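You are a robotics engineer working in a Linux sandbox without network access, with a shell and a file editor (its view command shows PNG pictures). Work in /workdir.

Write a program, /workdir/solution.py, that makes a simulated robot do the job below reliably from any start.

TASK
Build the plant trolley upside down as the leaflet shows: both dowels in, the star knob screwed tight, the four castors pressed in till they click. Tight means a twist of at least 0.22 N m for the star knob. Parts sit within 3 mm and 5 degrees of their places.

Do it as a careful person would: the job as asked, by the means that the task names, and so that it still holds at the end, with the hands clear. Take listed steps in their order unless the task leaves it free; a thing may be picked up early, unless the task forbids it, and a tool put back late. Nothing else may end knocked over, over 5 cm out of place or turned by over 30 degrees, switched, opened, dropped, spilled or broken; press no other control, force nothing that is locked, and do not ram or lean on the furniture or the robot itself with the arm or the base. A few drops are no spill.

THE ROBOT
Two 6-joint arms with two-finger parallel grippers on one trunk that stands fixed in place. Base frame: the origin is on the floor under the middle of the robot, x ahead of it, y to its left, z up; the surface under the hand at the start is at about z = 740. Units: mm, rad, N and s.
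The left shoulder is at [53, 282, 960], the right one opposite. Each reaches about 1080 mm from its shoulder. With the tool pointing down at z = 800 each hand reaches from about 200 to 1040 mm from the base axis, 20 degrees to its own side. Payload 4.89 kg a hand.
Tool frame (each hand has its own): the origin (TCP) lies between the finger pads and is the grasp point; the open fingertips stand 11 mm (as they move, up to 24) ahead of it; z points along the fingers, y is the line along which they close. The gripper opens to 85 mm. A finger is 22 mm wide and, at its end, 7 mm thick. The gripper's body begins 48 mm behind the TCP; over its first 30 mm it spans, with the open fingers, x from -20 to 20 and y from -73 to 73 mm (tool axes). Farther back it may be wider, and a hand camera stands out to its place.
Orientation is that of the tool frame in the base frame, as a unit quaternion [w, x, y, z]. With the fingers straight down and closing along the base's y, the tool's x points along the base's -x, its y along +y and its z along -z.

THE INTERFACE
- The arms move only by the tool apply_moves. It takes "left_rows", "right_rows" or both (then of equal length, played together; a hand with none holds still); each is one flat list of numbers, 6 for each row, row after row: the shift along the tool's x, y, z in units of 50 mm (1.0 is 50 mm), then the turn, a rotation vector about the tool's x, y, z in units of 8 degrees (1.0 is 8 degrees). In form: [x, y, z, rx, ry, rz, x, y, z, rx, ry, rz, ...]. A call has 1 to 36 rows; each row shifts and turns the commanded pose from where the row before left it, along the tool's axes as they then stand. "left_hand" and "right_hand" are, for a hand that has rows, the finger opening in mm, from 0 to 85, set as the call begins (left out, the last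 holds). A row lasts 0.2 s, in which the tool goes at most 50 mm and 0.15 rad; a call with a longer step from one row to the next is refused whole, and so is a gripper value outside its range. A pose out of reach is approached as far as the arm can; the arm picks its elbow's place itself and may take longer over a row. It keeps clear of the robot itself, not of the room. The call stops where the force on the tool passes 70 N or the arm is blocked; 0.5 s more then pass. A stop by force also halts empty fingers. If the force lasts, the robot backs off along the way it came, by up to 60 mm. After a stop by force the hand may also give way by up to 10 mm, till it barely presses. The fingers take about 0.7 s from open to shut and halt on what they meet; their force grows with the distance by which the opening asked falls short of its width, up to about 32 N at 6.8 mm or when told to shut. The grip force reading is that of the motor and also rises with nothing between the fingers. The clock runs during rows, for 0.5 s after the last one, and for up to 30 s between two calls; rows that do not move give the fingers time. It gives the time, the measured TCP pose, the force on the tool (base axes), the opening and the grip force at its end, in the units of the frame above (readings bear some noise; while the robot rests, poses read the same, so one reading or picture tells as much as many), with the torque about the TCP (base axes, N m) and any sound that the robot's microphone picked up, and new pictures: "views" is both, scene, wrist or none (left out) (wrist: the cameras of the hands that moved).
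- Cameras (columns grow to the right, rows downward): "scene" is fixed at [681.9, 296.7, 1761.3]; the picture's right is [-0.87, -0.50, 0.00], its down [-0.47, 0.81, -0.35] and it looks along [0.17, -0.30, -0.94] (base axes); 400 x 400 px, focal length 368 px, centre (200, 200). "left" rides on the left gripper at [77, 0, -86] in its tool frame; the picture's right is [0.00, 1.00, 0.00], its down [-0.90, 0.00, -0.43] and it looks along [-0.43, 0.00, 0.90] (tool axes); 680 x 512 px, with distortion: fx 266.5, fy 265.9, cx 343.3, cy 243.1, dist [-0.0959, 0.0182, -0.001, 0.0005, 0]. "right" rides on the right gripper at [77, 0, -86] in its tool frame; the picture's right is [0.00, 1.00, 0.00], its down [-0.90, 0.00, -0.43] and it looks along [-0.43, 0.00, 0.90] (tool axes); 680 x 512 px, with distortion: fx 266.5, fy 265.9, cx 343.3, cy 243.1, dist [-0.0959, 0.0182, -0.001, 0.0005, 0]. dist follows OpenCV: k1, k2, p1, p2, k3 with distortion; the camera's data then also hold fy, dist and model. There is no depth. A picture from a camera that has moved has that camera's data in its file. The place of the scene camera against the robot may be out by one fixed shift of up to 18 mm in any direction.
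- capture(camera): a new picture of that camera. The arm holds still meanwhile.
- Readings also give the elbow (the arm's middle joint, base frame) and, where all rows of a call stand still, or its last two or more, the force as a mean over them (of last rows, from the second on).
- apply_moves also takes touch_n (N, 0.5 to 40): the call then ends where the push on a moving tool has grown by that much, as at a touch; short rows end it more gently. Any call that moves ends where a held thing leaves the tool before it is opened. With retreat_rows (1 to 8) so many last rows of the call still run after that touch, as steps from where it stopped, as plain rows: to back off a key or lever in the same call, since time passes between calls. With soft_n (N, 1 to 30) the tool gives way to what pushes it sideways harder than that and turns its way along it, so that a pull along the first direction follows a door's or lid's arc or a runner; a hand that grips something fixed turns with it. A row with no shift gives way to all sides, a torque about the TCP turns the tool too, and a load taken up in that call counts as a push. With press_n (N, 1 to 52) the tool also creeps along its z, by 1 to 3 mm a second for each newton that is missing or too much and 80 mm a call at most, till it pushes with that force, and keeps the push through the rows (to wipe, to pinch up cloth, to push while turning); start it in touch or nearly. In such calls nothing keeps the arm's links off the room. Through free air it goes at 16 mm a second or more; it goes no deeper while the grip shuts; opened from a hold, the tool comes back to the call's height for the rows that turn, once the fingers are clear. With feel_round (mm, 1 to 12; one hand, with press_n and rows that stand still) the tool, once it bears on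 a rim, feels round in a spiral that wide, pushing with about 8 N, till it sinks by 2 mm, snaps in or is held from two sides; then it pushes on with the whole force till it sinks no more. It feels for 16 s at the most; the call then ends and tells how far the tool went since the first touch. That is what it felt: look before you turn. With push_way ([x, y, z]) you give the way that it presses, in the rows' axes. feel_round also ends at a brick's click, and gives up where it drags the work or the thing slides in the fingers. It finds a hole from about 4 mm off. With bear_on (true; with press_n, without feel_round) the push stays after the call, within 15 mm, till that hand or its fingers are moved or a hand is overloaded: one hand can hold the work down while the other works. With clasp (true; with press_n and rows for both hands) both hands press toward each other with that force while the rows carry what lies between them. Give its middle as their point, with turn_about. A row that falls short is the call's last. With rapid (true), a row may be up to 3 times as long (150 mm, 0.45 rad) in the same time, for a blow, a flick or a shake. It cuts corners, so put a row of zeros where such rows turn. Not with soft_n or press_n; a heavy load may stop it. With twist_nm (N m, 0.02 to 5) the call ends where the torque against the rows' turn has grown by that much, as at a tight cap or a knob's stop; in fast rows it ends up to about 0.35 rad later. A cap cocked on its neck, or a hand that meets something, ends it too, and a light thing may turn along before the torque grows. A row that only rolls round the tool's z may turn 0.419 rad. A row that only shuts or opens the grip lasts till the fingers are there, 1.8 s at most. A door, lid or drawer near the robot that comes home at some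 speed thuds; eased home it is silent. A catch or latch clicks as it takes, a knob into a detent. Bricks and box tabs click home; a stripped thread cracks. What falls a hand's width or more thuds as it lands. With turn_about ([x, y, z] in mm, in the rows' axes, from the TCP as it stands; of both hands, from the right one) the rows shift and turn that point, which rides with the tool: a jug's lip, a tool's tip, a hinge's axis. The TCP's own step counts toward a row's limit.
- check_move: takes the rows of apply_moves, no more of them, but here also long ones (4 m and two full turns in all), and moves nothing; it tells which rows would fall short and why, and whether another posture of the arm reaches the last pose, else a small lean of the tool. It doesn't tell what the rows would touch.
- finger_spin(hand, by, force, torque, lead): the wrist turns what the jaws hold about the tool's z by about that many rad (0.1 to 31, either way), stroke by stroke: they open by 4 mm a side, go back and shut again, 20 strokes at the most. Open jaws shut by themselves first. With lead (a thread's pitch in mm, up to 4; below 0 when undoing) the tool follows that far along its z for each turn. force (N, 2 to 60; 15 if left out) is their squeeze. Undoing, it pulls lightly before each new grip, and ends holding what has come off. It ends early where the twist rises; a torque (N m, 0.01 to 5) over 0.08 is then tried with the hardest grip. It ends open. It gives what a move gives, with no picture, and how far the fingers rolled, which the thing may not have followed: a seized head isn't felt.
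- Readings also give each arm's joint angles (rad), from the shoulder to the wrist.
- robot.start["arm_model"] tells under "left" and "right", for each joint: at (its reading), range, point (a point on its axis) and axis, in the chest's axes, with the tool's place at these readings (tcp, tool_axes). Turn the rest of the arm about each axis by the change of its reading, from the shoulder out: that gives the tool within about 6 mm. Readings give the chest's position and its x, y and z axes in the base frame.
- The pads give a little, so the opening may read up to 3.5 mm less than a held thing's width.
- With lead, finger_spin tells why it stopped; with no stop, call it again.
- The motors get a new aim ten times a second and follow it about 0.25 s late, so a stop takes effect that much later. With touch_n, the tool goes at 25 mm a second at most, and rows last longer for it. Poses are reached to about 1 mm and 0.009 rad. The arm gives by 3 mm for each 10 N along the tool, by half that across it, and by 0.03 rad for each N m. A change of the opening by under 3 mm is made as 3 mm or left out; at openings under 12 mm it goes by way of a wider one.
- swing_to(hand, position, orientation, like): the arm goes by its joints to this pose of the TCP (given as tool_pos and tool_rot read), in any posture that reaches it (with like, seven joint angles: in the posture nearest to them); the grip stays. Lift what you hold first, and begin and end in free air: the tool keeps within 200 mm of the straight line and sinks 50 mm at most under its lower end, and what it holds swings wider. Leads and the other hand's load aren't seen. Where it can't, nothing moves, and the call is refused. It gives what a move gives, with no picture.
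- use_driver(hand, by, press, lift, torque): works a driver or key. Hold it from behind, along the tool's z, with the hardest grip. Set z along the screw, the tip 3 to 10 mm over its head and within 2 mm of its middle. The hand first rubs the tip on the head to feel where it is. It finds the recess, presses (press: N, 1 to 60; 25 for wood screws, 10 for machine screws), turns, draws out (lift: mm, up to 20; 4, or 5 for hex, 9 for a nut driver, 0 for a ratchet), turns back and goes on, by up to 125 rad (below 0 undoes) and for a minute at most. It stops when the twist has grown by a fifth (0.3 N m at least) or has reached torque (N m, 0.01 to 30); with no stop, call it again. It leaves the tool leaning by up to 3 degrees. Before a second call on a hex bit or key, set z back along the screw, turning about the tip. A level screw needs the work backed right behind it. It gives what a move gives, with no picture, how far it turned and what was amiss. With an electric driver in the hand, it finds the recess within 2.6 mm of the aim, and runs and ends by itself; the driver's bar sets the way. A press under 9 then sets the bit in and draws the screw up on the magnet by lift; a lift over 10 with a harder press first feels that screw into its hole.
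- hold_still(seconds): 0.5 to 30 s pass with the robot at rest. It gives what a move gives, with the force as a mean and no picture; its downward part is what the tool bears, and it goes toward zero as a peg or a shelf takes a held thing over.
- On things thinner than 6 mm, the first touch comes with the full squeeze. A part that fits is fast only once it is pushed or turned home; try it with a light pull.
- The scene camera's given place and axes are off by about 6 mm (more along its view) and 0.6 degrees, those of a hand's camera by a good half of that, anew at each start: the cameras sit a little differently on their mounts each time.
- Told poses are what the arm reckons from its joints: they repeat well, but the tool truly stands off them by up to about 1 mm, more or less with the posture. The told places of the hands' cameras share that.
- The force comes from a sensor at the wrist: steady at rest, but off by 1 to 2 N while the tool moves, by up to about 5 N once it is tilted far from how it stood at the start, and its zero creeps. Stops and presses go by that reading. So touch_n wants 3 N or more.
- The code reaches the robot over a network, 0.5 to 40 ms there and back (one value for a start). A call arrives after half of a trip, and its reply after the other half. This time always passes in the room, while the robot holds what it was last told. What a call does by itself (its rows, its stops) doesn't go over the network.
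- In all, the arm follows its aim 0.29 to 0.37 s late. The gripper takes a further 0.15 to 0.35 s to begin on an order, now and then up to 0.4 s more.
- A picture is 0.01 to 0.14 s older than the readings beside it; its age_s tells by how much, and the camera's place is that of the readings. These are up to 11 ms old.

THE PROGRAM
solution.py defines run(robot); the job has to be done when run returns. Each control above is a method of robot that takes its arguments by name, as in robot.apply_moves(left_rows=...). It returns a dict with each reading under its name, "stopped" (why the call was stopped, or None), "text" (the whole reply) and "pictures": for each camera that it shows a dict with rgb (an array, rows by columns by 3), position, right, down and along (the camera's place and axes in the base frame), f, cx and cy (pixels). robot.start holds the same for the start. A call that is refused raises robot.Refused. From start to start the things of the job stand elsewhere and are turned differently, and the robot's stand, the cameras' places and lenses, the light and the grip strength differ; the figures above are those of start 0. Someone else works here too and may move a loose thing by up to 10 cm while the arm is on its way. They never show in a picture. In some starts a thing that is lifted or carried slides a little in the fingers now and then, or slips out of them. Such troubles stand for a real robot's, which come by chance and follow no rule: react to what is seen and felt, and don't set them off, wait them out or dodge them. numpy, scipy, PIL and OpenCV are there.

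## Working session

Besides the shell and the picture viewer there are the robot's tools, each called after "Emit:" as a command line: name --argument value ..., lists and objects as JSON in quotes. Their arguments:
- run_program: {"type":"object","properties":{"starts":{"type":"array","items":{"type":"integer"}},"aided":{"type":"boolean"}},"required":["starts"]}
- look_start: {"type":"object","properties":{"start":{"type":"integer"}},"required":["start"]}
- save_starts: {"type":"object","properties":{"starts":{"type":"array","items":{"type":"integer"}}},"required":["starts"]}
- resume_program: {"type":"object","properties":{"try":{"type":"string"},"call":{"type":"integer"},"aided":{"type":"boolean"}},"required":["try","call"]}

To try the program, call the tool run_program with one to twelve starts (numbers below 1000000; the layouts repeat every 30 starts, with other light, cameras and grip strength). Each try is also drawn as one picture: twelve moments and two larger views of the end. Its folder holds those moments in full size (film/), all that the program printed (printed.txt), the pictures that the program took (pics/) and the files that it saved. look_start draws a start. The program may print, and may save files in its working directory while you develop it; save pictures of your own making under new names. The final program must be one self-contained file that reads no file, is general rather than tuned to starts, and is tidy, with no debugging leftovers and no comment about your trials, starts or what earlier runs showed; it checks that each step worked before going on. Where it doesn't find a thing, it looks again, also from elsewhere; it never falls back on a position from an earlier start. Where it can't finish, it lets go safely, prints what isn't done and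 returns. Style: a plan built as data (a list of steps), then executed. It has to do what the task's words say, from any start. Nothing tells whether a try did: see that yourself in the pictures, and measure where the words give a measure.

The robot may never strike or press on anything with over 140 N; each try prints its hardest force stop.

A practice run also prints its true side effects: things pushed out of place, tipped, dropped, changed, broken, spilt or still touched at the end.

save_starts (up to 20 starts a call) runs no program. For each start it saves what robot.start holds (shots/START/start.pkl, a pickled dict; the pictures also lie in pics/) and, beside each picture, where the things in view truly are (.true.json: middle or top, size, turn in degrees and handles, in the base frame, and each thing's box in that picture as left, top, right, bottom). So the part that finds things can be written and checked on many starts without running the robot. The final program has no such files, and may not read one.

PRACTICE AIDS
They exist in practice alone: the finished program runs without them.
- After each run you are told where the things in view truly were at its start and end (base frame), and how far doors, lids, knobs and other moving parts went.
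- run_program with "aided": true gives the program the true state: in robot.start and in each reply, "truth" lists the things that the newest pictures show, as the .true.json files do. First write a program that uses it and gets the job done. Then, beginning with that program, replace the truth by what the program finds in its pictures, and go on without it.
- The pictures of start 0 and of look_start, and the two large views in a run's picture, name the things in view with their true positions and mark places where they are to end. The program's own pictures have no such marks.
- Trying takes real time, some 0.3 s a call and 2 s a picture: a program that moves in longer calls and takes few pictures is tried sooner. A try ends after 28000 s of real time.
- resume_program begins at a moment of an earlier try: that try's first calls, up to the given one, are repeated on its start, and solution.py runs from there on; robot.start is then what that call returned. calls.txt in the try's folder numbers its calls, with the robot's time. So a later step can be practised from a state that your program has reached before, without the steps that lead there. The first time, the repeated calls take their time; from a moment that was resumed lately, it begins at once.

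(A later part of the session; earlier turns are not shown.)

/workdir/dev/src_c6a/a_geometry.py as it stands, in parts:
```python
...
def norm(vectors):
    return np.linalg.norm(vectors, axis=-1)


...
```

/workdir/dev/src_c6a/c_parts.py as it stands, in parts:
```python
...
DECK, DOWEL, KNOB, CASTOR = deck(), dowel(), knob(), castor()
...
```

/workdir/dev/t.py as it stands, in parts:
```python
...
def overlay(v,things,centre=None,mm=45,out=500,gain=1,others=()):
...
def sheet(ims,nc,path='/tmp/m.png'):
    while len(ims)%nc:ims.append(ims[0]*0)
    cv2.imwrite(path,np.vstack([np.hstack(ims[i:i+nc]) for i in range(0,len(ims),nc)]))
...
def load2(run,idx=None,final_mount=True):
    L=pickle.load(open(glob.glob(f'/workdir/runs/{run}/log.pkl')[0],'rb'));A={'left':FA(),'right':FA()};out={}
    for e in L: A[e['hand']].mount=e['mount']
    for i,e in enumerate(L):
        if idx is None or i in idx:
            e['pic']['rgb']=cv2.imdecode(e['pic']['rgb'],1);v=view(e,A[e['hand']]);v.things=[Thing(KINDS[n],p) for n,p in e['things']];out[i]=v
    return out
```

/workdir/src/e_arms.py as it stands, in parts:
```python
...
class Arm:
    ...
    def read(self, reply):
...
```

```bash
cd /workdir && sed -n '/done: screw/,$p' runs/028_start24/dev.txt | grep -v " work d" | sed -e 's/the force on the tool.*/TOUCH/' -e 's/er\[[^]]*\] //' | cut -c1-175 | sed -n 1,150p
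```

```text
done: screw the star knob tight
PLAN castor [ 844.6 -225.9  802.5] left cost 0.88 w 23 play 20.0 gc 0.1 askew 0 | az -90 lean 55 cam 0.8 spare 19 roll 123 -> [1074.3   31.9  817.1] az -27 lean 55 cam 0.8 spa
  v91 located castor at [ 844.7 -224.8  803.6] yaw -89.6 tilt 0.0 sup 0.66 | err [-0.3  0.4  0.5] true yaw -90.0 tilt 0
  [518 1133s] l jaws=0 p[ 844.8 -209.8  807. ] e[ 0.2 -0.2 -0.4] F[ 1.1 -0.5 -1.4]  gap 22.7 spare 20 roll 124  
press in the castors: PRACTICE DROP of the castor near [977.2 -32.8 851.4]
PLAN castor [ 844.8 -311.1  802.6] right cost 3.15 w 23 play 20.0 gc 0.1 askew 0 | az -90 lean 55 cam 0.8 spare 73 roll 67 -> [ 717.5 -100.   759.8] az 80 lean 3 cam -0.1 spar
  v95 located castor at [ 844.3 -311.1  803. ] yaw -90.3 tilt 0.0 sup 0.76 | err [-0.7 -0.8 -0.1] true yaw -90.0 tilt 0
  [540 1182s] r jaws=0 p[ 844.5 -295.6  807. ] e[0.1 0.2 0.2] F[ 1.7 -1.3  1.4]  gap 23.0 spare 73 roll 67  
press in the castors: PRACTICE DROP of the castor near [ 781.  -206.7  816.5]
PLAN castor [ 924.8 -311.   802.3] right cost 3.82 w 23 play 20.0 gc 0.1 askew 0 | az 89 lean 55 cam 0.8 spare 53 roll -65 -> [720.    0.  759.8] az -40 lean 47 cam -0.7 spare
  v99 located castor at [ 925.1 -311.5  804.4] yaw -90.2 tilt 0.0 sup 0.80 | err [ 0.1 -0.2  1.3] true yaw -90.0 tilt 0
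  [558 1221s] r jaws=0 p[ 924.4 -322.9  808.6] e[-0.7 -0.2  0.5] F[ 0.9 -0.4  2.3]  gap 22.7 spare 49 roll -64  
  [560 1223s] r jaws=None p[ 888.3 -265.5  876.5] e[0. 0. 0.] F[0.2 0.3 1.2]  gap 0.0 spare 63 roll -69 the held thing left the tool; the commanded pose is now the measured on
press in the castors: the castor slipped out of the fingers
PLAN castor [ 924.7 -225.8  802.4] right cost 3.74 w 23 play 20.0 gc 0.7 askew 0 | az 24 lean 0 cam 0.0 spare 35 roll -95 -> [717.5 100.  759.8] az 100 lean 58 cam 0.8 spare 1
  v103 located castor at [ 924.9 -226.6  802.9] yaw -90.2 tilt 0.0 sup 0.74 | err [-0.1 -0.4 -0.2] true yaw -90.0 tilt 0
  [574 1253s] r jaws=0 p[ 924.7 -226.9  813. ] e[-0.1 -0.3  0.2] F[ 0.4 -0.2  0.4]  gap 22.7 spare 35 roll -94  
  [576 1258s] r jaws=None p[719.1  90.7 784.4] e[ 0.1 -0.8 -2.4] F[ 0.9 -0.2  1.3]  gap 22.7 spare 165 roll -97  
  v104 hold d[ 0.3 -0.1  0.2 -0.  -0.1 -0. ] castor at [718.3 100.5 782.3] yaw -79.3 tilt 57.8 sup 0.76 | err [ 0.2 -0.4  0.2] true yaw -79.0 tilt 58
  [581 1264s] r touch_n=5 p[719.3  91.3 765. ] e[0. 0. 0.] F[0.9 0.6 2.4]  gap 22.7 spare 163 roll -97 TOUCH
PLAN castor [717.7 100.2 760.1] left cost 0.67 w 23 play 20.0 gc 0.1 askew 0 | az -80 lean 2 cam 0.0 spare 205 roll 114 -> [1073.8   31.   817.1] az -32 lean 60 cam 0.9 spare 
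  v106 located castor at [715.1 101.6 757.8] yaw -80.7 tilt 58.0 sup 0.63 | err [-0.9 -0.3 -1.3] true yaw -75.0 tilt 55
  [595 1290s] l jaws=0 p[713.7 109.1 773.2] e[-0.2  0.6 -0.5] F[-0.4  0.2  0.2]  gap 23.0 spare 209 roll 113  
  v107 hold d[-1.4 -0.6 -3.2 -0.   4.2 -0.1] castor at [1032.3   57.6  859.2] yaw -32.0 tilt 4.2 sup 0.64 | err [-0.8  1.3 -0. ] true yaw -33.0 tilt 3
  v108 hold d[ 0.4 -0.   0.2 -0.   0.1  0. ] castor at [1072.7   30.9  841.2] yaw -31.8 tilt 0.3 sup 0.60 | err [-0.1  1.   0.1] true yaw -33.0 tilt 1
  [604 1302s] l touch_n=5 p[1061.2   36.   835.1] e[0. 0. 0.] F[ 3.1  1.2 -1.1]  gap 22.7 spare 7 roll 167 TOUCH
  [606 1307s] l press_n=8 p[1062.3   37.   821.4] e[0. 0. 0.] F[ 3.6  1.3 -0.1]  gap 22.7 spare 6 roll 167 it sank and bears again, or is held from two sides; the commanded po
  [607 1308s] l  p[1062.5   36.8  820.7] e[ 0.2 -0.2 15.8] F[-0.4  2.6 15.1]  gap 22.7 spare 6 roll 167  
  [608 1310s] l  p[1062.5   36.5  819. ] e[ 0.2 -0.5 19. ] F[-7.1  4.7 18.7]  gap 22.7 spare 5 roll 167  snap
  [609 1311s] l  p[1062.5   36.4  820.5] e[ 0.1 -0.6  2. ] F[ 1.1  2.  -8.7]  gap 22.7 spare 5 roll 167  snap
  [611 1316s] l  p[1048.7   46.3  873.4] e[ 0.  -0.1  4.7] F[ 3.8  1.3 -1.7]  gap 42.9 spare 26 roll 167  
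  v110 located castor at [1074.7   29.6  818.5] yaw -32.1 tilt 0.0 sup 0.66 | err [-0.2  0.8 -0.6] true yaw -32.0 tilt 0
PLAN castor [ 651.1 -204.7  752.4] left cost 3.66 w 39.5 play 20.0 gc 0.5 askew 0 | az 39 lean 41 cam 0.7 spare 63 roll -88 -> [979.4 142.5 817.9] az -77 lean 52 cam -0.8 spar
  v112 located castor at [ 651.  -204.   751.9] yaw -47.0 tilt 90.0 sup 0.69 | err [-1.   0.6 -1.1] true yaw -47.0 tilt 94
  [626 1344s] l jaws=0 p[ 643.8 -210.7  766.2] e[-0.5 -0.4 -0.2] F[1.5 1.4 0.7]  gap 39.7 spare 55 roll -89  
  [628 1350s] l jaws=None p[968.  198.4 866.1] e[ 1.7 -1.9 -1.6] F[ 1.5 -0.4 -2.5]  gap 39.7 spare 57 roll -81  
  v113 hold d[-0.1 -0.1  0.7  0.   6.6 -0.1] castor at [969.3 186.7 856.1] yaw 12.9 tilt 6.4 sup 0.73 | err [-0.3  1.6 -1.9] true yaw 12.0 tilt 4 <<<<
  v114 hold d[ 0.3  0.1 -0.2 -0.  -0.  -0. ] castor at [979.5 144.1 840.7] yaw 13.2 tilt 0.4 sup 0.74 | err [-0.7  1.5 -2.4] true yaw 13.0 tilt 3 <<<<
  [636 1360s] l touch_n=5 p[976.1 158.3 829.2] e[-0.2  0.8  2. ] F[2.3 0.1 1.4]  gap 39.7 spare 52 roll -75  
  [637 1362s] l  p[976.6 157.7 826.3] e[ 0.3  0.2 13.7] F[-0.3 -2.  19.7]  gap 39.7 spare 52 roll -75  snap
  [638 1364s] l  p[976.5 157.5 826.6] e[ 0.2 -0.   0.8] F[ 3.1 -2.1 -1.3]  gap 39.7 spare 51 roll -75  snap
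  v116 located castor at [979.1 143.2 817.4] yaw 12.8 tilt 0.0 sup 0.75 | err [-0.1  1.7 -1.7] true yaw 12.0 tilt 0
PLAN castor [ 892.4 -348.7  774.7] right cost 4.69 w 23 play 20.0 gc 0.1 askew 0 | az 64 lean 37 cam -0.6 spare 158 roll 87 -> [952.7 -53.2 816.7] az -32 lean 60 cam 0.9 spare
  v118 located castor at [ 891.2 -351.1  777.1] yaw -148.3 tilt 95.3 sup 0.64 | err [-0.  -2.4 -1. ] true yaw 10.0 tilt 92 <<<<
  [655 1398s] r jaws=0 p[ 888.8 -354.5  789.3] e[-0.3 -0.2 -0.6] F[ 0.6 -0.4  0.7]  gap 22.7 spare 152 roll 88  
  v119 hold d[-0.2  0.4  2.   0.   1.3  0. ] castor at [915.  -31.1 854.9] yaw 148.1 tilt 1.3 sup 0.74 | err [ 3.2 -2.4  0.8] true yaw -32.0 tilt 3 <<<<
  v120 hold d[-0.1  0.2 -0.1 -0.   0.  -0. ] castor at [952.7 -55.  842.2] yaw 148.5 tilt 0.3 sup 0.72 | err [ 2.7 -2.2  1.1] true yaw -31.0 tilt 2 <<<<
  [664 1412s] r touch_n=5 p[941.2 -48.1 839.9] e[0. 0. 0.] F[ 3.  -1.4  1.5]  gap 22.7 spare 47 roll 141 TOUCH
  [666 1430s] r press_n=8 p[941.  -48.5 839.5] e[-0.2 -0.4  1.6] F[2.2 2.1 7. ]  gap 22.7 spare 46 roll 140  
  v121 hold d[ 0.   0.  -0.1 -0.   0.  -0.1] castor at [913.5 -32.5 858.8] yaw 148.2 tilt 0.3 sup 0.74 | err [ 2.4 -2.8  0.7] true yaw -32.0 tilt 1 <<<<
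  v122 hold d[ 0.1  0.   0.2 -0.   0.  -0. ] castor at [951.5 -55.1 842.1] yaw 148.2 tilt 0.4 sup 0.73 | err [ 2.5 -3.3  1. ] true yaw -32.0 tilt 1 <<<<
  [675 1441s] r touch_n=5 p[940.3 -48.  839.6] e[0. 0. 0.] F[ 2.8 -1.   1.5]  gap 22.7 spare 47 roll 141 TOUCH
  [677 1459s] r press_n=8 p[940.5 -47.9 839.4] e[0.2 0.1 1.8] F[3.  1.1 7.6]  gap 22.7 spare 47 roll 141  
  v123 hold d[-0.2  0.1 -0.1 -0.  -0.  -0. ] castor at [913.3 -32.1 859.2] yaw 148.4 tilt 0.2 sup 0.74 | err [ 3.2 -2.3  1.1] true yaw -31.0 tilt 1 <<<<
  v124 hold d[ 0.1 -0.1  0.1 -0.   0.  -0.1] castor at [952.1 -55.4 841.3] yaw 148.5 tilt 0.3 sup 0.73 | err [ 3.  -2.7  1.2] true yaw -31.0 tilt 1 <<<<
  [686 1470s] r touch_n=5 p[941.1 -48.3 839.3] e[0. 0. 0.] F[ 3.  -1.4  1.3]  gap 22.7 spare 46 roll 141 TOUCH
  [688 1488s] r press_n=8 p[941.4 -47.3 839.2] e[0.3 1.  1.9] F[ 0.3 -2.6  7.4]  gap 22.7 spare 44 roll 140  
press in the castors: the castor does not go in
  v125 hold d[ 0.1  0.1 -0.  -0.  -0.  -0. ] castor at [ 890.2 -350.7  799.9] yaw -148.7 tilt 95.3 sup 0.53 | err [-0.  -1.  -3.1] true yaw 28.0 tilt 95 <<<<
  [696 1503s] r touch_n=5 p[ 888.5 -355.8  789.2] e[-0.4  0.2  1.5] F[1.  0.3 3.5]  gap 22.7 spare 154 roll 89  
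PLAN castor [ 890.6 -350.7  775.5] right cost 4.89 w 23 play 20.0 gc 0.1 askew 0 | az 73 lean 38 cam -0.6 spare 138 roll 89 -> [952.3 -55.6 819.4] az -32 lean 64 cam 0.9 spare
  v127 located castor at [ 891.4 -350.1  776.7] yaw -106.7 tilt 102.0 sup 0.63 | err [-0.8 -1.4  0.2] true yaw 3.0 tilt 91
  [709 1524s] r jaws=0 p[ 890.2 -354.2  790.7] e[0.  0.1 0. ] F[0.7 0.3 2.4]  gap 23.0 spare 137 roll 89  
  [711 1530s] r jaws=None p[900.7 -24.5 862.6] e[-0.8 -0.2  1.8] F[ 2.9 -1.   0.4]  gap 23.0 spare 67 roll 142  
  v128 hold d[0.7 0.4 0.5 0.  0.  0. ] castor at [914.5 -32.5 859.4] yaw 148.4 tilt 0.1 sup 0.71 | err [ 0.4 -0.6  1.3] true yaw -31.0 tilt 11
  v129 hold d[ 0.1  0.3  0.3  0.  -0.  -0. ] castor at [952.6 -55.7 841.3] yaw 148.4 tilt 0.2 sup 0.75 | err [ 0.5 -1.9  2.2] true yaw -31.0 tilt 11 <<<<
  [717 1538s] r touch_n=5 p[939.3 -47.  838.2] e[0. 0. 0.] F[ 3.2 -1.   1.5]  gap 22.7 spare 43 roll 145 TOUCH
  [719 1556s] r press_n=8 p[938.9 -47.  838. ] e[-0.4  0.   1.8] F[ 4.3 -0.2  7.7]  gap 22.7 spare 41 roll 145  
  v130 hold d[-0.2 -0.1  0.1  0.  -0.  -0.1] castor at [914.5 -32.5 859.5] yaw 148.5 tilt 0.7 sup 0.77 | err [ 1.3 -1.7  1.4] true yaw -31.0 tilt 10 <<<<
  v131 hold d[ 0.2 -0.2  0.2  0.   0.  -0.1] castor at [952.1 -54.9 841.8] yaw 148.3 tilt 0.3 sup 0.76 | err [ 1.  -2.1  1.7] true yaw -31.0 tilt 11 <<<<
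  [728 1567s] r touch_n=5 p[939.  -46.9 838. ] e[0. 0. 0.] F[ 2.7 -1.1  1.5]  gap 22.7 spare 42 roll 145 TOUCH
  [730 1585s] r press_n=8 p[940.4 -46.7 838.1] e[1.4 0.2 2.1] F[ 2.3 -1.6  8.1]  gap 22.7 spare 42 roll 146  
  v132 hold d[-0.1  0.1 -0.1  0.  -0.  -0. ] castor at [914.6 -31.7 859.7] yaw 147.6 tilt 0.2 sup 0.77 | err [ 0.4 -1.9  1.6] true yaw -32.0 tilt 11 <<<<
  v133 hold d[ 0.1  0.1  0.3  0.   0.  -0. ] castor at [953.2 -55.2 842.5] yaw 147.7 tilt 0.2 sup 0.76 | err [ 1.1 -1.4  1.4] true yaw -32.0 tilt 11
  [739 1597s] r touch_n=5 p[939.1 -46.7 838.3] e[0. 0. 0.] F[ 2.9 -1.5  1.5]  gap 22.7 spare 42 roll 144 TOUCH
  [741 1614s] r press_n=8 p[939.1 -46.5 838.1] e[-0.   0.2  1.8] F[ 3.9 -2.1  8.2]  gap 22.7 spare 43 roll 145  
press in the castors: the castor does not go in
  [744 1622s] r jaws=None p[ 888.5 -353.7  814.3] e[-2.4  0.9  0.1] F[0.3 0.3 0.7]  gap 22.7 spare 138 roll 88  
  v134 hold d[-0.1  0.3 -0.2 -0.  -0.   0. ] castor at [ 891.7 -350.4  799.3] yaw -106.1 tilt 102.0 sup 0.59 | err [-0.4 -0.7 -1.2] true yaw 68.0 tilt 91
  [750 1630s] r touch_n=5 p[ 891.4 -354.4  791.1] e[0. 0. 0.] F[0.8 0.1 1.8]  gap 22.7 spare 136 roll 89 TOUCH
PLAN castor [ 891.8 -349.8  775.8] right cost 4.86 w 23 play 20.0 gc 0.1 askew 0 | az 73 lean 38 cam -0.6 spare 136 roll 88 -> [952.7 -56.  818.9] az -32 lean 64 cam 0.9 spare
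  v136 located castor at [ 891.7 -348.9  776.3] yaw -106.8 tilt 102.0 sup 0.66 | err [-0.5 -1.2 -0.1] true yaw 3.0 tilt 91
  [762 1650s] r jaws=0 p[ 891.  -352.5  790.4] e[0.6 0.6 0. ] F[1.  0.5 1.7]  gap 23.0 spare 137 roll 88  
  v137 hold d[3.1 0.3 5.2 0.  0.6 0. ] castor at [920.2 -35.3 859.7] yaw 148.0 tilt 0.6 sup 0.76 | err [ 1.2 -0.6  1.6] true yaw -32.0 tilt 12
  v138 hold d[-0.2  0.1 -0.2  0.  -0.   0. ] castor at [953.1 -55.1 842.1] yaw 148.0 tilt 0.2 sup 0.74 | err [ 1.  -1.2  1. ] true yaw -32.0 tilt 12
  [771 1663s] r touch_n=5 p[935.8 -44.1 837.4] e[0. 0. 0.] F[ 2.8 -1.   1.8]  gap 22.7 spare 43 roll 144 TOUCH
  [773 1681s] r press_n=8 p[935.4 -44.3 837.1] e[-0.4 -0.2  1.7] F[3.1 2.  7.7]  gap 22.7 spare 44 roll 145  
  v139 hold d[ 0.1 -0.1  0.   0.   0.  -0.1] castor at [914.2 -32.1 858.9] yaw 148.3 tilt 0.3 sup 0.77 | err [ 1.  -1.4  1.8] true yaw -32.0 tilt 12
  v140 hold d[ 0.4 -0.   0.3  0.   0.  -0. ] castor at [953.  -55.3 842. ] yaw 148.3 tilt 0.4 sup 0.74 | err [ 0.8 -1.6  1.9] true yaw -32.0 tilt 12 <<<<
  [782 1692s] r touch_n=5 p[934.7 -43.8 837.1] e[0. 0. 0.] F[ 2.7 -1.4  1.8]  gap 22.7 spare 44 roll 145 TOUCH
  [784 1710s] r press_n=8 p[935.3 -43.4 837. ] e[0.6 0.4 1.9] F[ 0.9 -2.8  9.1]  gap 22.7 spare 42 roll 144  
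  v141 hold d[-0.1  0.1 -0.3 -0.  -0.  -0. ] castor at [914.5 -31.8 858.8] yaw 148.3 tilt 0.6 sup 0.77 | err [ 1.3 -1.   1.6] true yaw -32.0 tilt 11
  v142 hold d[ 0.   0.   0.2  0.  -0.   0. ] castor at [952.6 -55.  841.5] yaw 148.3 tilt 0.6 sup 0.73 | err [ 1.4 -1.2  1.4] true yaw -32.0 tilt 11
  [794 1722s] r touch_n=5 p[935.3 -44.1 837.1] e[0. 0. 0.] F[ 2.4 -0.9  2.2]  gap 22.7 spare 44 roll 144 TOUCH
  [796 1740s] r press_n=8 p[935.9 -43.8 836.9] e[0.6 0.3 1.8] F[ 0.3 -3.2  9. ]  gap 22.7 spare 42 roll 144  
press in the castors: the castor does not go in
  v143 hold d[ 0.   0.1 -0.1 -0.   0.  -0. ] castor at [ 891.9 -349.   799. ] yaw -104.4 tilt 101.9 sup 0.63 | err [-0.3 -1.3 -1.5] true yaw 149.0 tilt 90
  [804 1754s] r touch_n=5 p[ 891.9 -353.   796. ] e[0. 0. 0.] F[0.3 0.2 1.7]  gap 22.7 spare 136 roll 88 TOUCH
PLAN castor [ 892.7 -348.9  776. ] right cost 4.84 w 23 play 20.0 gc 0.1 askew 0 | az 73 lean 38 cam -0.6 spare 136 roll 88 -> [952.5 -55.5 819. ] az -32 lean 64 cam 0.9 spare
  v145 located castor at [ 892.3 -348.2  776.4] yaw -106.8 tilt 102.0 sup 0.66 | err [-0.9 -0.5 -0.1] true yaw 8.0 tilt 90
  [816 1774s] r jaws=0 p[ 891.5 -352.6  790.7] e[ 0.5 -0.2  0.3] F[0.1 0.3 1.1]  gap 22.7 spare 138 roll 88  
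  v146 hold d[ 0.7  0.1  0.4  0.   0.  -0. ] castor at [914.2 -32.2 859.8] yaw 148.3 tilt 0.4 sup 0.75 | err [ 1.2 -1.4  0.7] true yaw -31.0 tilt 12
  v147 hold d[-0.3  0.4 -0.3  0.  -0.   0. ] castor at [952.9 -55.1 841.8] yaw 148.3 tilt 0.3 sup 0.74 | err [ 0.9 -1.3  0.7] true yaw -31.0 tilt 12
  [825 1788s] r touch_n=5 p[939.4 -47.1 837.9] e[0. 0. 0.] F[ 2.6 -1.1  1.6]  gap 22.7 spare 41 roll 145 TOUCH
  [827 1806s] r press_n=8 p[939.  -47.3 837.7] e[-0.4 -0.2  1.8] F[2.9 0.5 7.2]  gap 22.7 spare 44 roll 146  
  v148 hold d[0.3 0.3 0.1 0.  0.  0. ] castor at [915.1 -32.7 858.6] yaw 148.4 tilt 0.2 sup 0.74 | err [ 1.  -1.8  1.5] true yaw -31.0 tilt 11 <<<<
  v149 hold d[ 0.1  0.   0.2  0.  -0.  -0.1] castor at [952.6 -55.4 841.7] yaw 148.1 tilt 0.3 sup 0.74 | err [ 1.5 -1.6  1.6] true yaw -32.0 tilt 12 <<<<
  [836 1817s] r touch_n=5 p[939.9 -46.6 837.7] e[0. 0. 0.] F[ 2.8 -1.4  1.7]  gap 22.7 spare 40 roll 145 TOUCH
  [838 1835s] r press_n=8 p[939.9 -46.3 837.5] e[-0.   0.3  1.8] F[ 2.8 -0.9  7.4]  gap 22.7 spare 39 roll 145  
  v150 hold d[-0.3 -0.1 -0.1  0.  -0.  -0.1] castor at [915.1 -32.5 859.2] yaw 148.4 tilt 0.6 sup 0.76 | err [ 0.9 -1.6  1.1] true yaw -32.0 tilt 11
  v151 hold d[ 0.2  0.1  0.2  0.   0.  -0. ] castor at [952.9 -55.9 841.2] yaw 148.2 tilt 0.2 sup 0.74 | err [ 0.8 -2.   1.1] true yaw -32.0 tilt 12
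  [848 1847s] r touch_n=5 p[939.9 -46.5 837.6] e[0. 0. 0.] F[ 2.9 -1.3  1.4]  gap 22.7 spare 41 roll 145 TOUCH
  [850 1865s] r press_n=8 p[940.5 -46.  837.5] e[0.6 0.5 1.9] F[ 0.3 -2.4  8.1]  gap 22.7 spare 40 roll 145  
press in the castors: the castor does not go in
  v152 hold d[-0.3 -0.1 -0.5 -0.  -0.  -0. ] castor at [ 893.4 -349.1  799.4] yaw -108.0 tilt 101.9 sup 0.58 | err [-0.8 -1.3 -1.1] true yaw 28.0 tilt 90
  [858 1879s] r touch_n=5 p[ 891.7 -352.3  790.6] e[-0.6  0.1  2.7] F[-0.2  0.3  4.8]  gap 22.7 spare 139 roll 88  
PLAN castor [ 892.5 -348.2  776.1] right cost 4.36 w 23 play 20.0 gc 0.1 askew 0 | az 73 lean 42 cam -0.7 spare 139 roll 89 -> [952.5 -55.8 819.1] az -32 lean 60 cam 0.9 spare
  v154 located castor at [ 891.6 -351.2  777.6] yaw -107.0 tilt 102.0 sup 0.54 | err [-1.6 -3.5  0.1] true yaw 19.0 tilt 91 <<<<
press in the castors: the hand met something above the castor
PLAN castor [ 891.6 -351.2  777.6] right cost 6.41 w 23 play 20.0 gc 0.1 askew 0 | az 73 lean 57 cam -0.8 spare 146 roll 95 -> [952.5 -55.8 819.1] az -32 lean 45 cam 0.7 spare
  v156 located castor at [ 891.7 -352.6  783.8] yaw -108.4 tilt 102.0 sup 0.42 | err [-1.1 -5.   6.3] true yaw 19.0 tilt 91 <<<<
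  [875 1908s] r jaws=43 p[ 890.3 -359.1  823.9] e[0.8 0.2 2.4] F[-0.1  0.3  9.3]  gap 43.2 spare 152 roll 91  
  [876 1909s] r  p[ 889.1 -358.9  823.7] e[-0.4  0.3  2.2] F[ 0.8  1.2 12.1]  gap 43.2 spare 153 roll 92  
  [877 1910s] r  p[ 889.9 -359.7  823.8] e[ 0.5 -0.5  2.2] F[-0.2  2.6 17.2]  gap 43.2 spare 153 roll 91  
  [878 1911s] r touch_n=8 p[ 890.6 -360.7  821.5] e[0. 0. 0.] F[1.2 0.7 2.3]  gap 43.2 spare 153 roll 91 TOUCH
press in the castors: the hand met something above the castor
PLAN castor [ 891.7 -352.6  783.8] right cost 6.39 w 23 play 20.0 gc 0.1 askew 0 | az 72 lean 38 cam -0.6 spare 141 roll 86 -> [952.5 -55.8 819.1] az -32 lean 64 cam 0.9 spare
  v158 located castor at [ 891.7 -351.   777.8] yaw -107.4 tilt 102.0 sup 0.65 | err [-1.3 -3.3  0.3] true yaw 19.0 tilt 91 <<<<
  [888 1928s] r jaws=0 p[ 890.1 -355.4  791.4] e[-0.3 -0.3 -0.4] F[0.5 0.6 1.6]  gap 23.0 spare 139 roll 87  
  v159 hold d[ 0.6  0.4  2.9  0.  -4.4  0. ] castor at [917.2 -34.1 857.1] yaw 148.1 tilt 4.4 sup 0.74 | err [ 0.2 -0.8  0.8] true yaw -31.0 tilt 11
  v160 hold d[-0.2  0.2  0.1  0.  -0.  -0. ] castor at [952.4 -55.5 841.1] yaw 147.8 tilt 0.1 sup 0.67 | err [ 0.3 -0.7  1. ] true yaw -31.0 tilt 15
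  [898 1943s] r touch_n=5 p[937.9 -45.8 839.8] e[0. 0. 0.] F[ 3.  -1.2  1.7]  gap 23.0 spare 34 roll 149 TOUCH
  [900 1961s] r press_n=8 p[938.  -45.2 839.6] e[0.1 0.6 1.8] F[2.8 1.7 8.6]  gap 23.0 spare 32 roll 148  
  [901 1963s] r  p[938.6 -47.6 860.4] e[ 0.6 -2.4  1.1] F[ 3.  -0.8  0.2]  gap 23.0 spare 37 roll 149  
  v161 hold d[ 0.  -0.1 -0.   0.  -0.  -0. ] castor at [914.7 -32.3 858.5] yaw 148.4 tilt 0.2 sup 0.69 | err [-0.4 -0.4  1.4] true yaw -31.0 tilt 16
  v162 hold d[ 0.2 -0.2  0.2  0.   0.  -0.1] castor at [953.3 -54.8 841.3] yaw 148.5 tilt 0.2 sup 0.71 | err [ 0.3 -1.   1.2] true yaw -31.0 tilt 16
  [909 1972s] r touch_n=5 p[938.1 -45.5 839.8] e[0. 0. 0.] F[ 3.4 -1.2  1.8]  gap 22.7 spare 33 roll 149 TOUCH
  [911 1990s] r press_n=8 p[938.3 -45.  839.6] e[0.2 0.5 1.8] F[ 1.2 -2.7  8.6]  gap 22.7 spare 32 roll 149  
  v163 hold d[-0.2  0.4 -0.1  0.  -0.   0. ] castor at [914.1 -32.6 859.2] yaw 148.0 tilt 0.2 sup 0.67 | err [-0.  -0.8  1.1] true yaw -31.0 tilt 15
  v164 hold d[-0.1  0.  -0.   0.  -0.  -0. ] castor at [952.3 -56.1 841.8] yaw 148.3 tilt 0.4 sup 0.69 | err [ 0.1 -1.3  1.7] true yaw -31.0 tilt 15
  [920 2002s] r touch_n=5 p[938.9 -46.1 840. ] e[0. 0. 0.] F[ 2.8 -1.   2.1]  gap 22.7 spare 34 roll 149 TOUCH
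  [922 2019s] r press_n=8 p[938.6 -45.6 839.6] e[-0.3  0.5  1.6] F[3.4 0.5 9.2]  gap 22.7 spare 31 roll 148  
press in the castors: the castor does not go in
  v165 hold d[ 0.2  0.1 -0.  -0.  -0.   0. ] castor at [ 892.  -351.   798.8] yaw -106.3 tilt 102.0 sup 0.52 | err [-1.  -1.3  0.4] true yaw -103.0 tilt 87
  [930 2034s] r touch_n=5 p[ 890.4 -357.   793.4] e[-0.  -0.1  2.2] F[0.1 0.3 4.7]  gap 22.7 spare 136 roll 86  
PLAN castor [1047.1 -141.7  781.1] right cost 7.06 w 39.5 play 20 gc 1.4 askew 2 | az 7 lean 41 cam 0.6 spare 40 roll 168 -> [720.    0.  759.8] az -44 lean 49 cam 0.3 spare 1
  v167 located castor at [1047.6 -143.4  778.4] yaw 80.2 tilt 0.0 sup 0.56 | err [ 1.2  9.4 -9.7] true yaw 93.0 tilt 101 <<<<
press in the castors: the hand met something above the castor
PLAN castor [1047.6 -143.4  778.4] right cost 0.56 w 39.5 play 20.0 gc 0.5 askew 0 | az -10 lean 52 cam 0.8 spare 41 roll 166 -> [963.3 -50.7 819. ] az -7 lean 52 cam 0.8 spar
  v169 located castor at [1048.6 -142.   774.1] yaw 76.5 tilt 4.2 sup 0.58 | err [  2.9  11.3 -14.1] true yaw 93.0 tilt 101 <<<<
```

View /workdir/runs/028_start24/film.png

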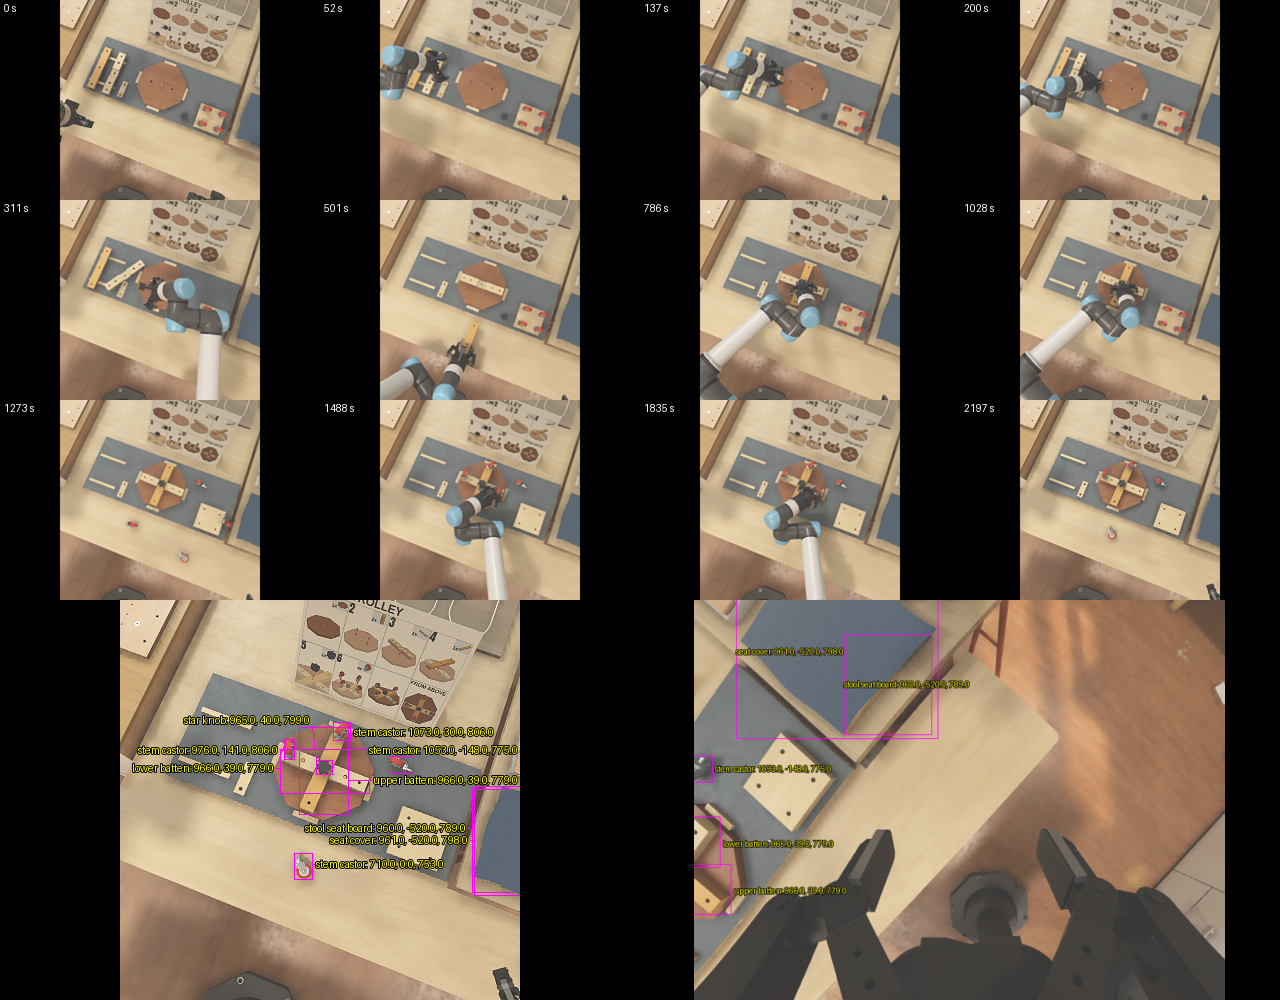

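```bash
cd /workdir && cat dev/t.py && ls dev | head -50
```

```text
import pickle,glob,time,sys,types
exec(''.join(open(f).read() for f in sorted(glob.glob('/workdir/src/[a-y]_*.py'))))
DEBUG=0
np.set_printoptions(precision=2,suppress=True,linewidth=200)
class FA:
    def __init__(s):s.mount=np.eye(4);s.load=None
def view(e,arm):
    arm.pose=shift(e['p']);arm.pose[:3,:3]=e['R'];arm.gap=e['gap'];v=View(e['pic'],arm);v.rgb=e['pic']['rgb'];v.e=e;return v
def load(s):
    L=pickle.load(open(f'/workdir/runs/{"017" if s==1 else "018"}_start{s}/log.pkl','rb'));A={'left':FA(),'right':FA()}
    return [view(e,A[e['hand']]) for e in L]
def overlay(v,things,centre=None,mm=45,out=500,gain=1,others=()):
    if centre is None: s=out/680;M=np.array([[s,0,0],[0,s,0.]]);size=(out,int(512*s))
    else:
        u,w=v.project(np.array(centre,float));s=out/2/(mm*266/norm(centre-place(v.camera))*1.1);M=np.array([[s,0,out/2-u*s],[0,s,out/2-w*s]]);size=(out,out)
    im=cv2.warpAffine(v.rgb[:,:,::-1],M,size,flags=cv2.INTER_CUBIC)
    if gain!=1:im=np.clip((im-45.)*gain,0,255).astype(np.uint8)
    for t in things:
        P,_=v.outline(t,others)
        for q in v.project(P)@M[:,:2].T+M[:,2]: cv2.circle(im,(int(q[0]*16),int(q[1]*16)),16 if s>1.5 else 8,(0,255,0),-1,cv2.LINE_AA,4)
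    return im
def sheet(ims,nc,path='/tmp/m.png'):
    while len(ims)%nc:ims.append(ims[0]*0)
    cv2.imwrite(path,np.vstack([np.hstack(ims[i:i+nc]) for i in range(0,len(ims),nc)]))
def nominal():
    T=lambda sh,p,yaw:Thing(sh,shift(p)@turn(yaw*UP))
    return dict(deck=T(DECK,(965,40,770),90),low=T(LOWER,(935,302,774),0),up=T(UPPER,(935,388,774),0),d0=T(DOWEL,(840,230,768),0),d1=T(DOWEL,(900,230,768),0),knob=T(KNOB,(850,-130,771.7),0),
      **{f'c{i}':T(CASTOR,(x,y-11,803),-90) for i,(x,y) in enumerate([(845,-215),(925,-215),(845,-300),(925,-300)])})
def six(M): return np.r_[place(M),turn_of(M)]
from scipy.spatial import cKDTree
def shapefit(make,x,cases,ws=(6,5,4,3,2,2),lam=20):
    x=np.array(x,float)
    for w in ws:
        sh=make(x);D=[cKDTree(make(x+d*.02).edges[:,0]) for d in np.eye(len(x))];A=[];B=[]
        for pose,v in cases:
            t=Thing(sh,pose);P,T=v.outline(t,())
            if len(P)<5:continue
            m,st,G=v.measure(P,T,w);G=G@pose[:3,:3];L=carry(inverse(pose),P)
            J=np.array([(np.clip(d.data[d.query(L)[1]]-L,-.05,.05)*G).sum(1)/.02 for d in D]).T
            k=np.sqrt(st/(1+(3*m/w)**2));A.append(J*k[:,None]);B.append(m*k)
        A=np.vstack(A);B=np.concatenate(B);x=x+np.linalg.solve(A.T@A+np.eye(len(x))*lam,A.T@B)
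    print(x,round(B.std(),3),len(B));return x
MOUNTS=pickle.load(open('/workdir/dev/mounts.pkl','rb'))
KINDS={k.name:k for k in (DECK,DOWEL,LOWER,UPPER,KNOB,CASTOR)}
def load2(run,idx=None,final_mount=True):
    L=pickle.load(open(glob.glob(f'/workdir/runs/{run}/log.pkl')[0],'rb'));A={'left':FA(),'right':FA()};out={}
    for e in L: A[e['hand']].mount=e['mount']
    for i,e in enumerate(L):
        if idx is None or i in idx:
            e['pic']['rgb']=cv2.imdecode(e['pic']['rgb'],1);v=view(e,A[e['hand']]);v.things=[Thing(KINDS[n],p) for n,p in e['things']];out[i]=v
    return out
aided.py
ba.py
base.py
build.sh
c1.py
c2.py
c3.py
col.py
cover.py
crop.py
e1.py
e10.py
e11.py
e12.py
e2.py
e3.py
e4.py
e5.py
e6.py
e7.py
e8.py
e9.py
g1.py
mont.py
motion.py
mounts.pkl
q.py
r1.py
r2.py
src_c6a
sub.py
t.py
vis0.py
```

```bash
cd /workdir && cat > dev/e13.py <<'E'
exec(open('/workdir/dev/t.py').read())
V=load2('028_start24',[117,118,119,120,166,167])
ims=[]
for i,c in ((117,(891,-351,777)),(118,(891,-351,777)),(120,(952.7,-55,842)),(166,(1047,-143,778)),(167,(1047,-143,778)),(119,(915,-31,855))):
    v=V[i];t=min([t for t in v.things if t.kind is CASTOR],key=lambda t:norm(t.at-c))
    ims.append(overlay(v,[t],c,mm=55,out=400))
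sheet(ims,3)
E
rm -f /tmp/m.png; python dev/e13.py
```

```text
(no output)
```

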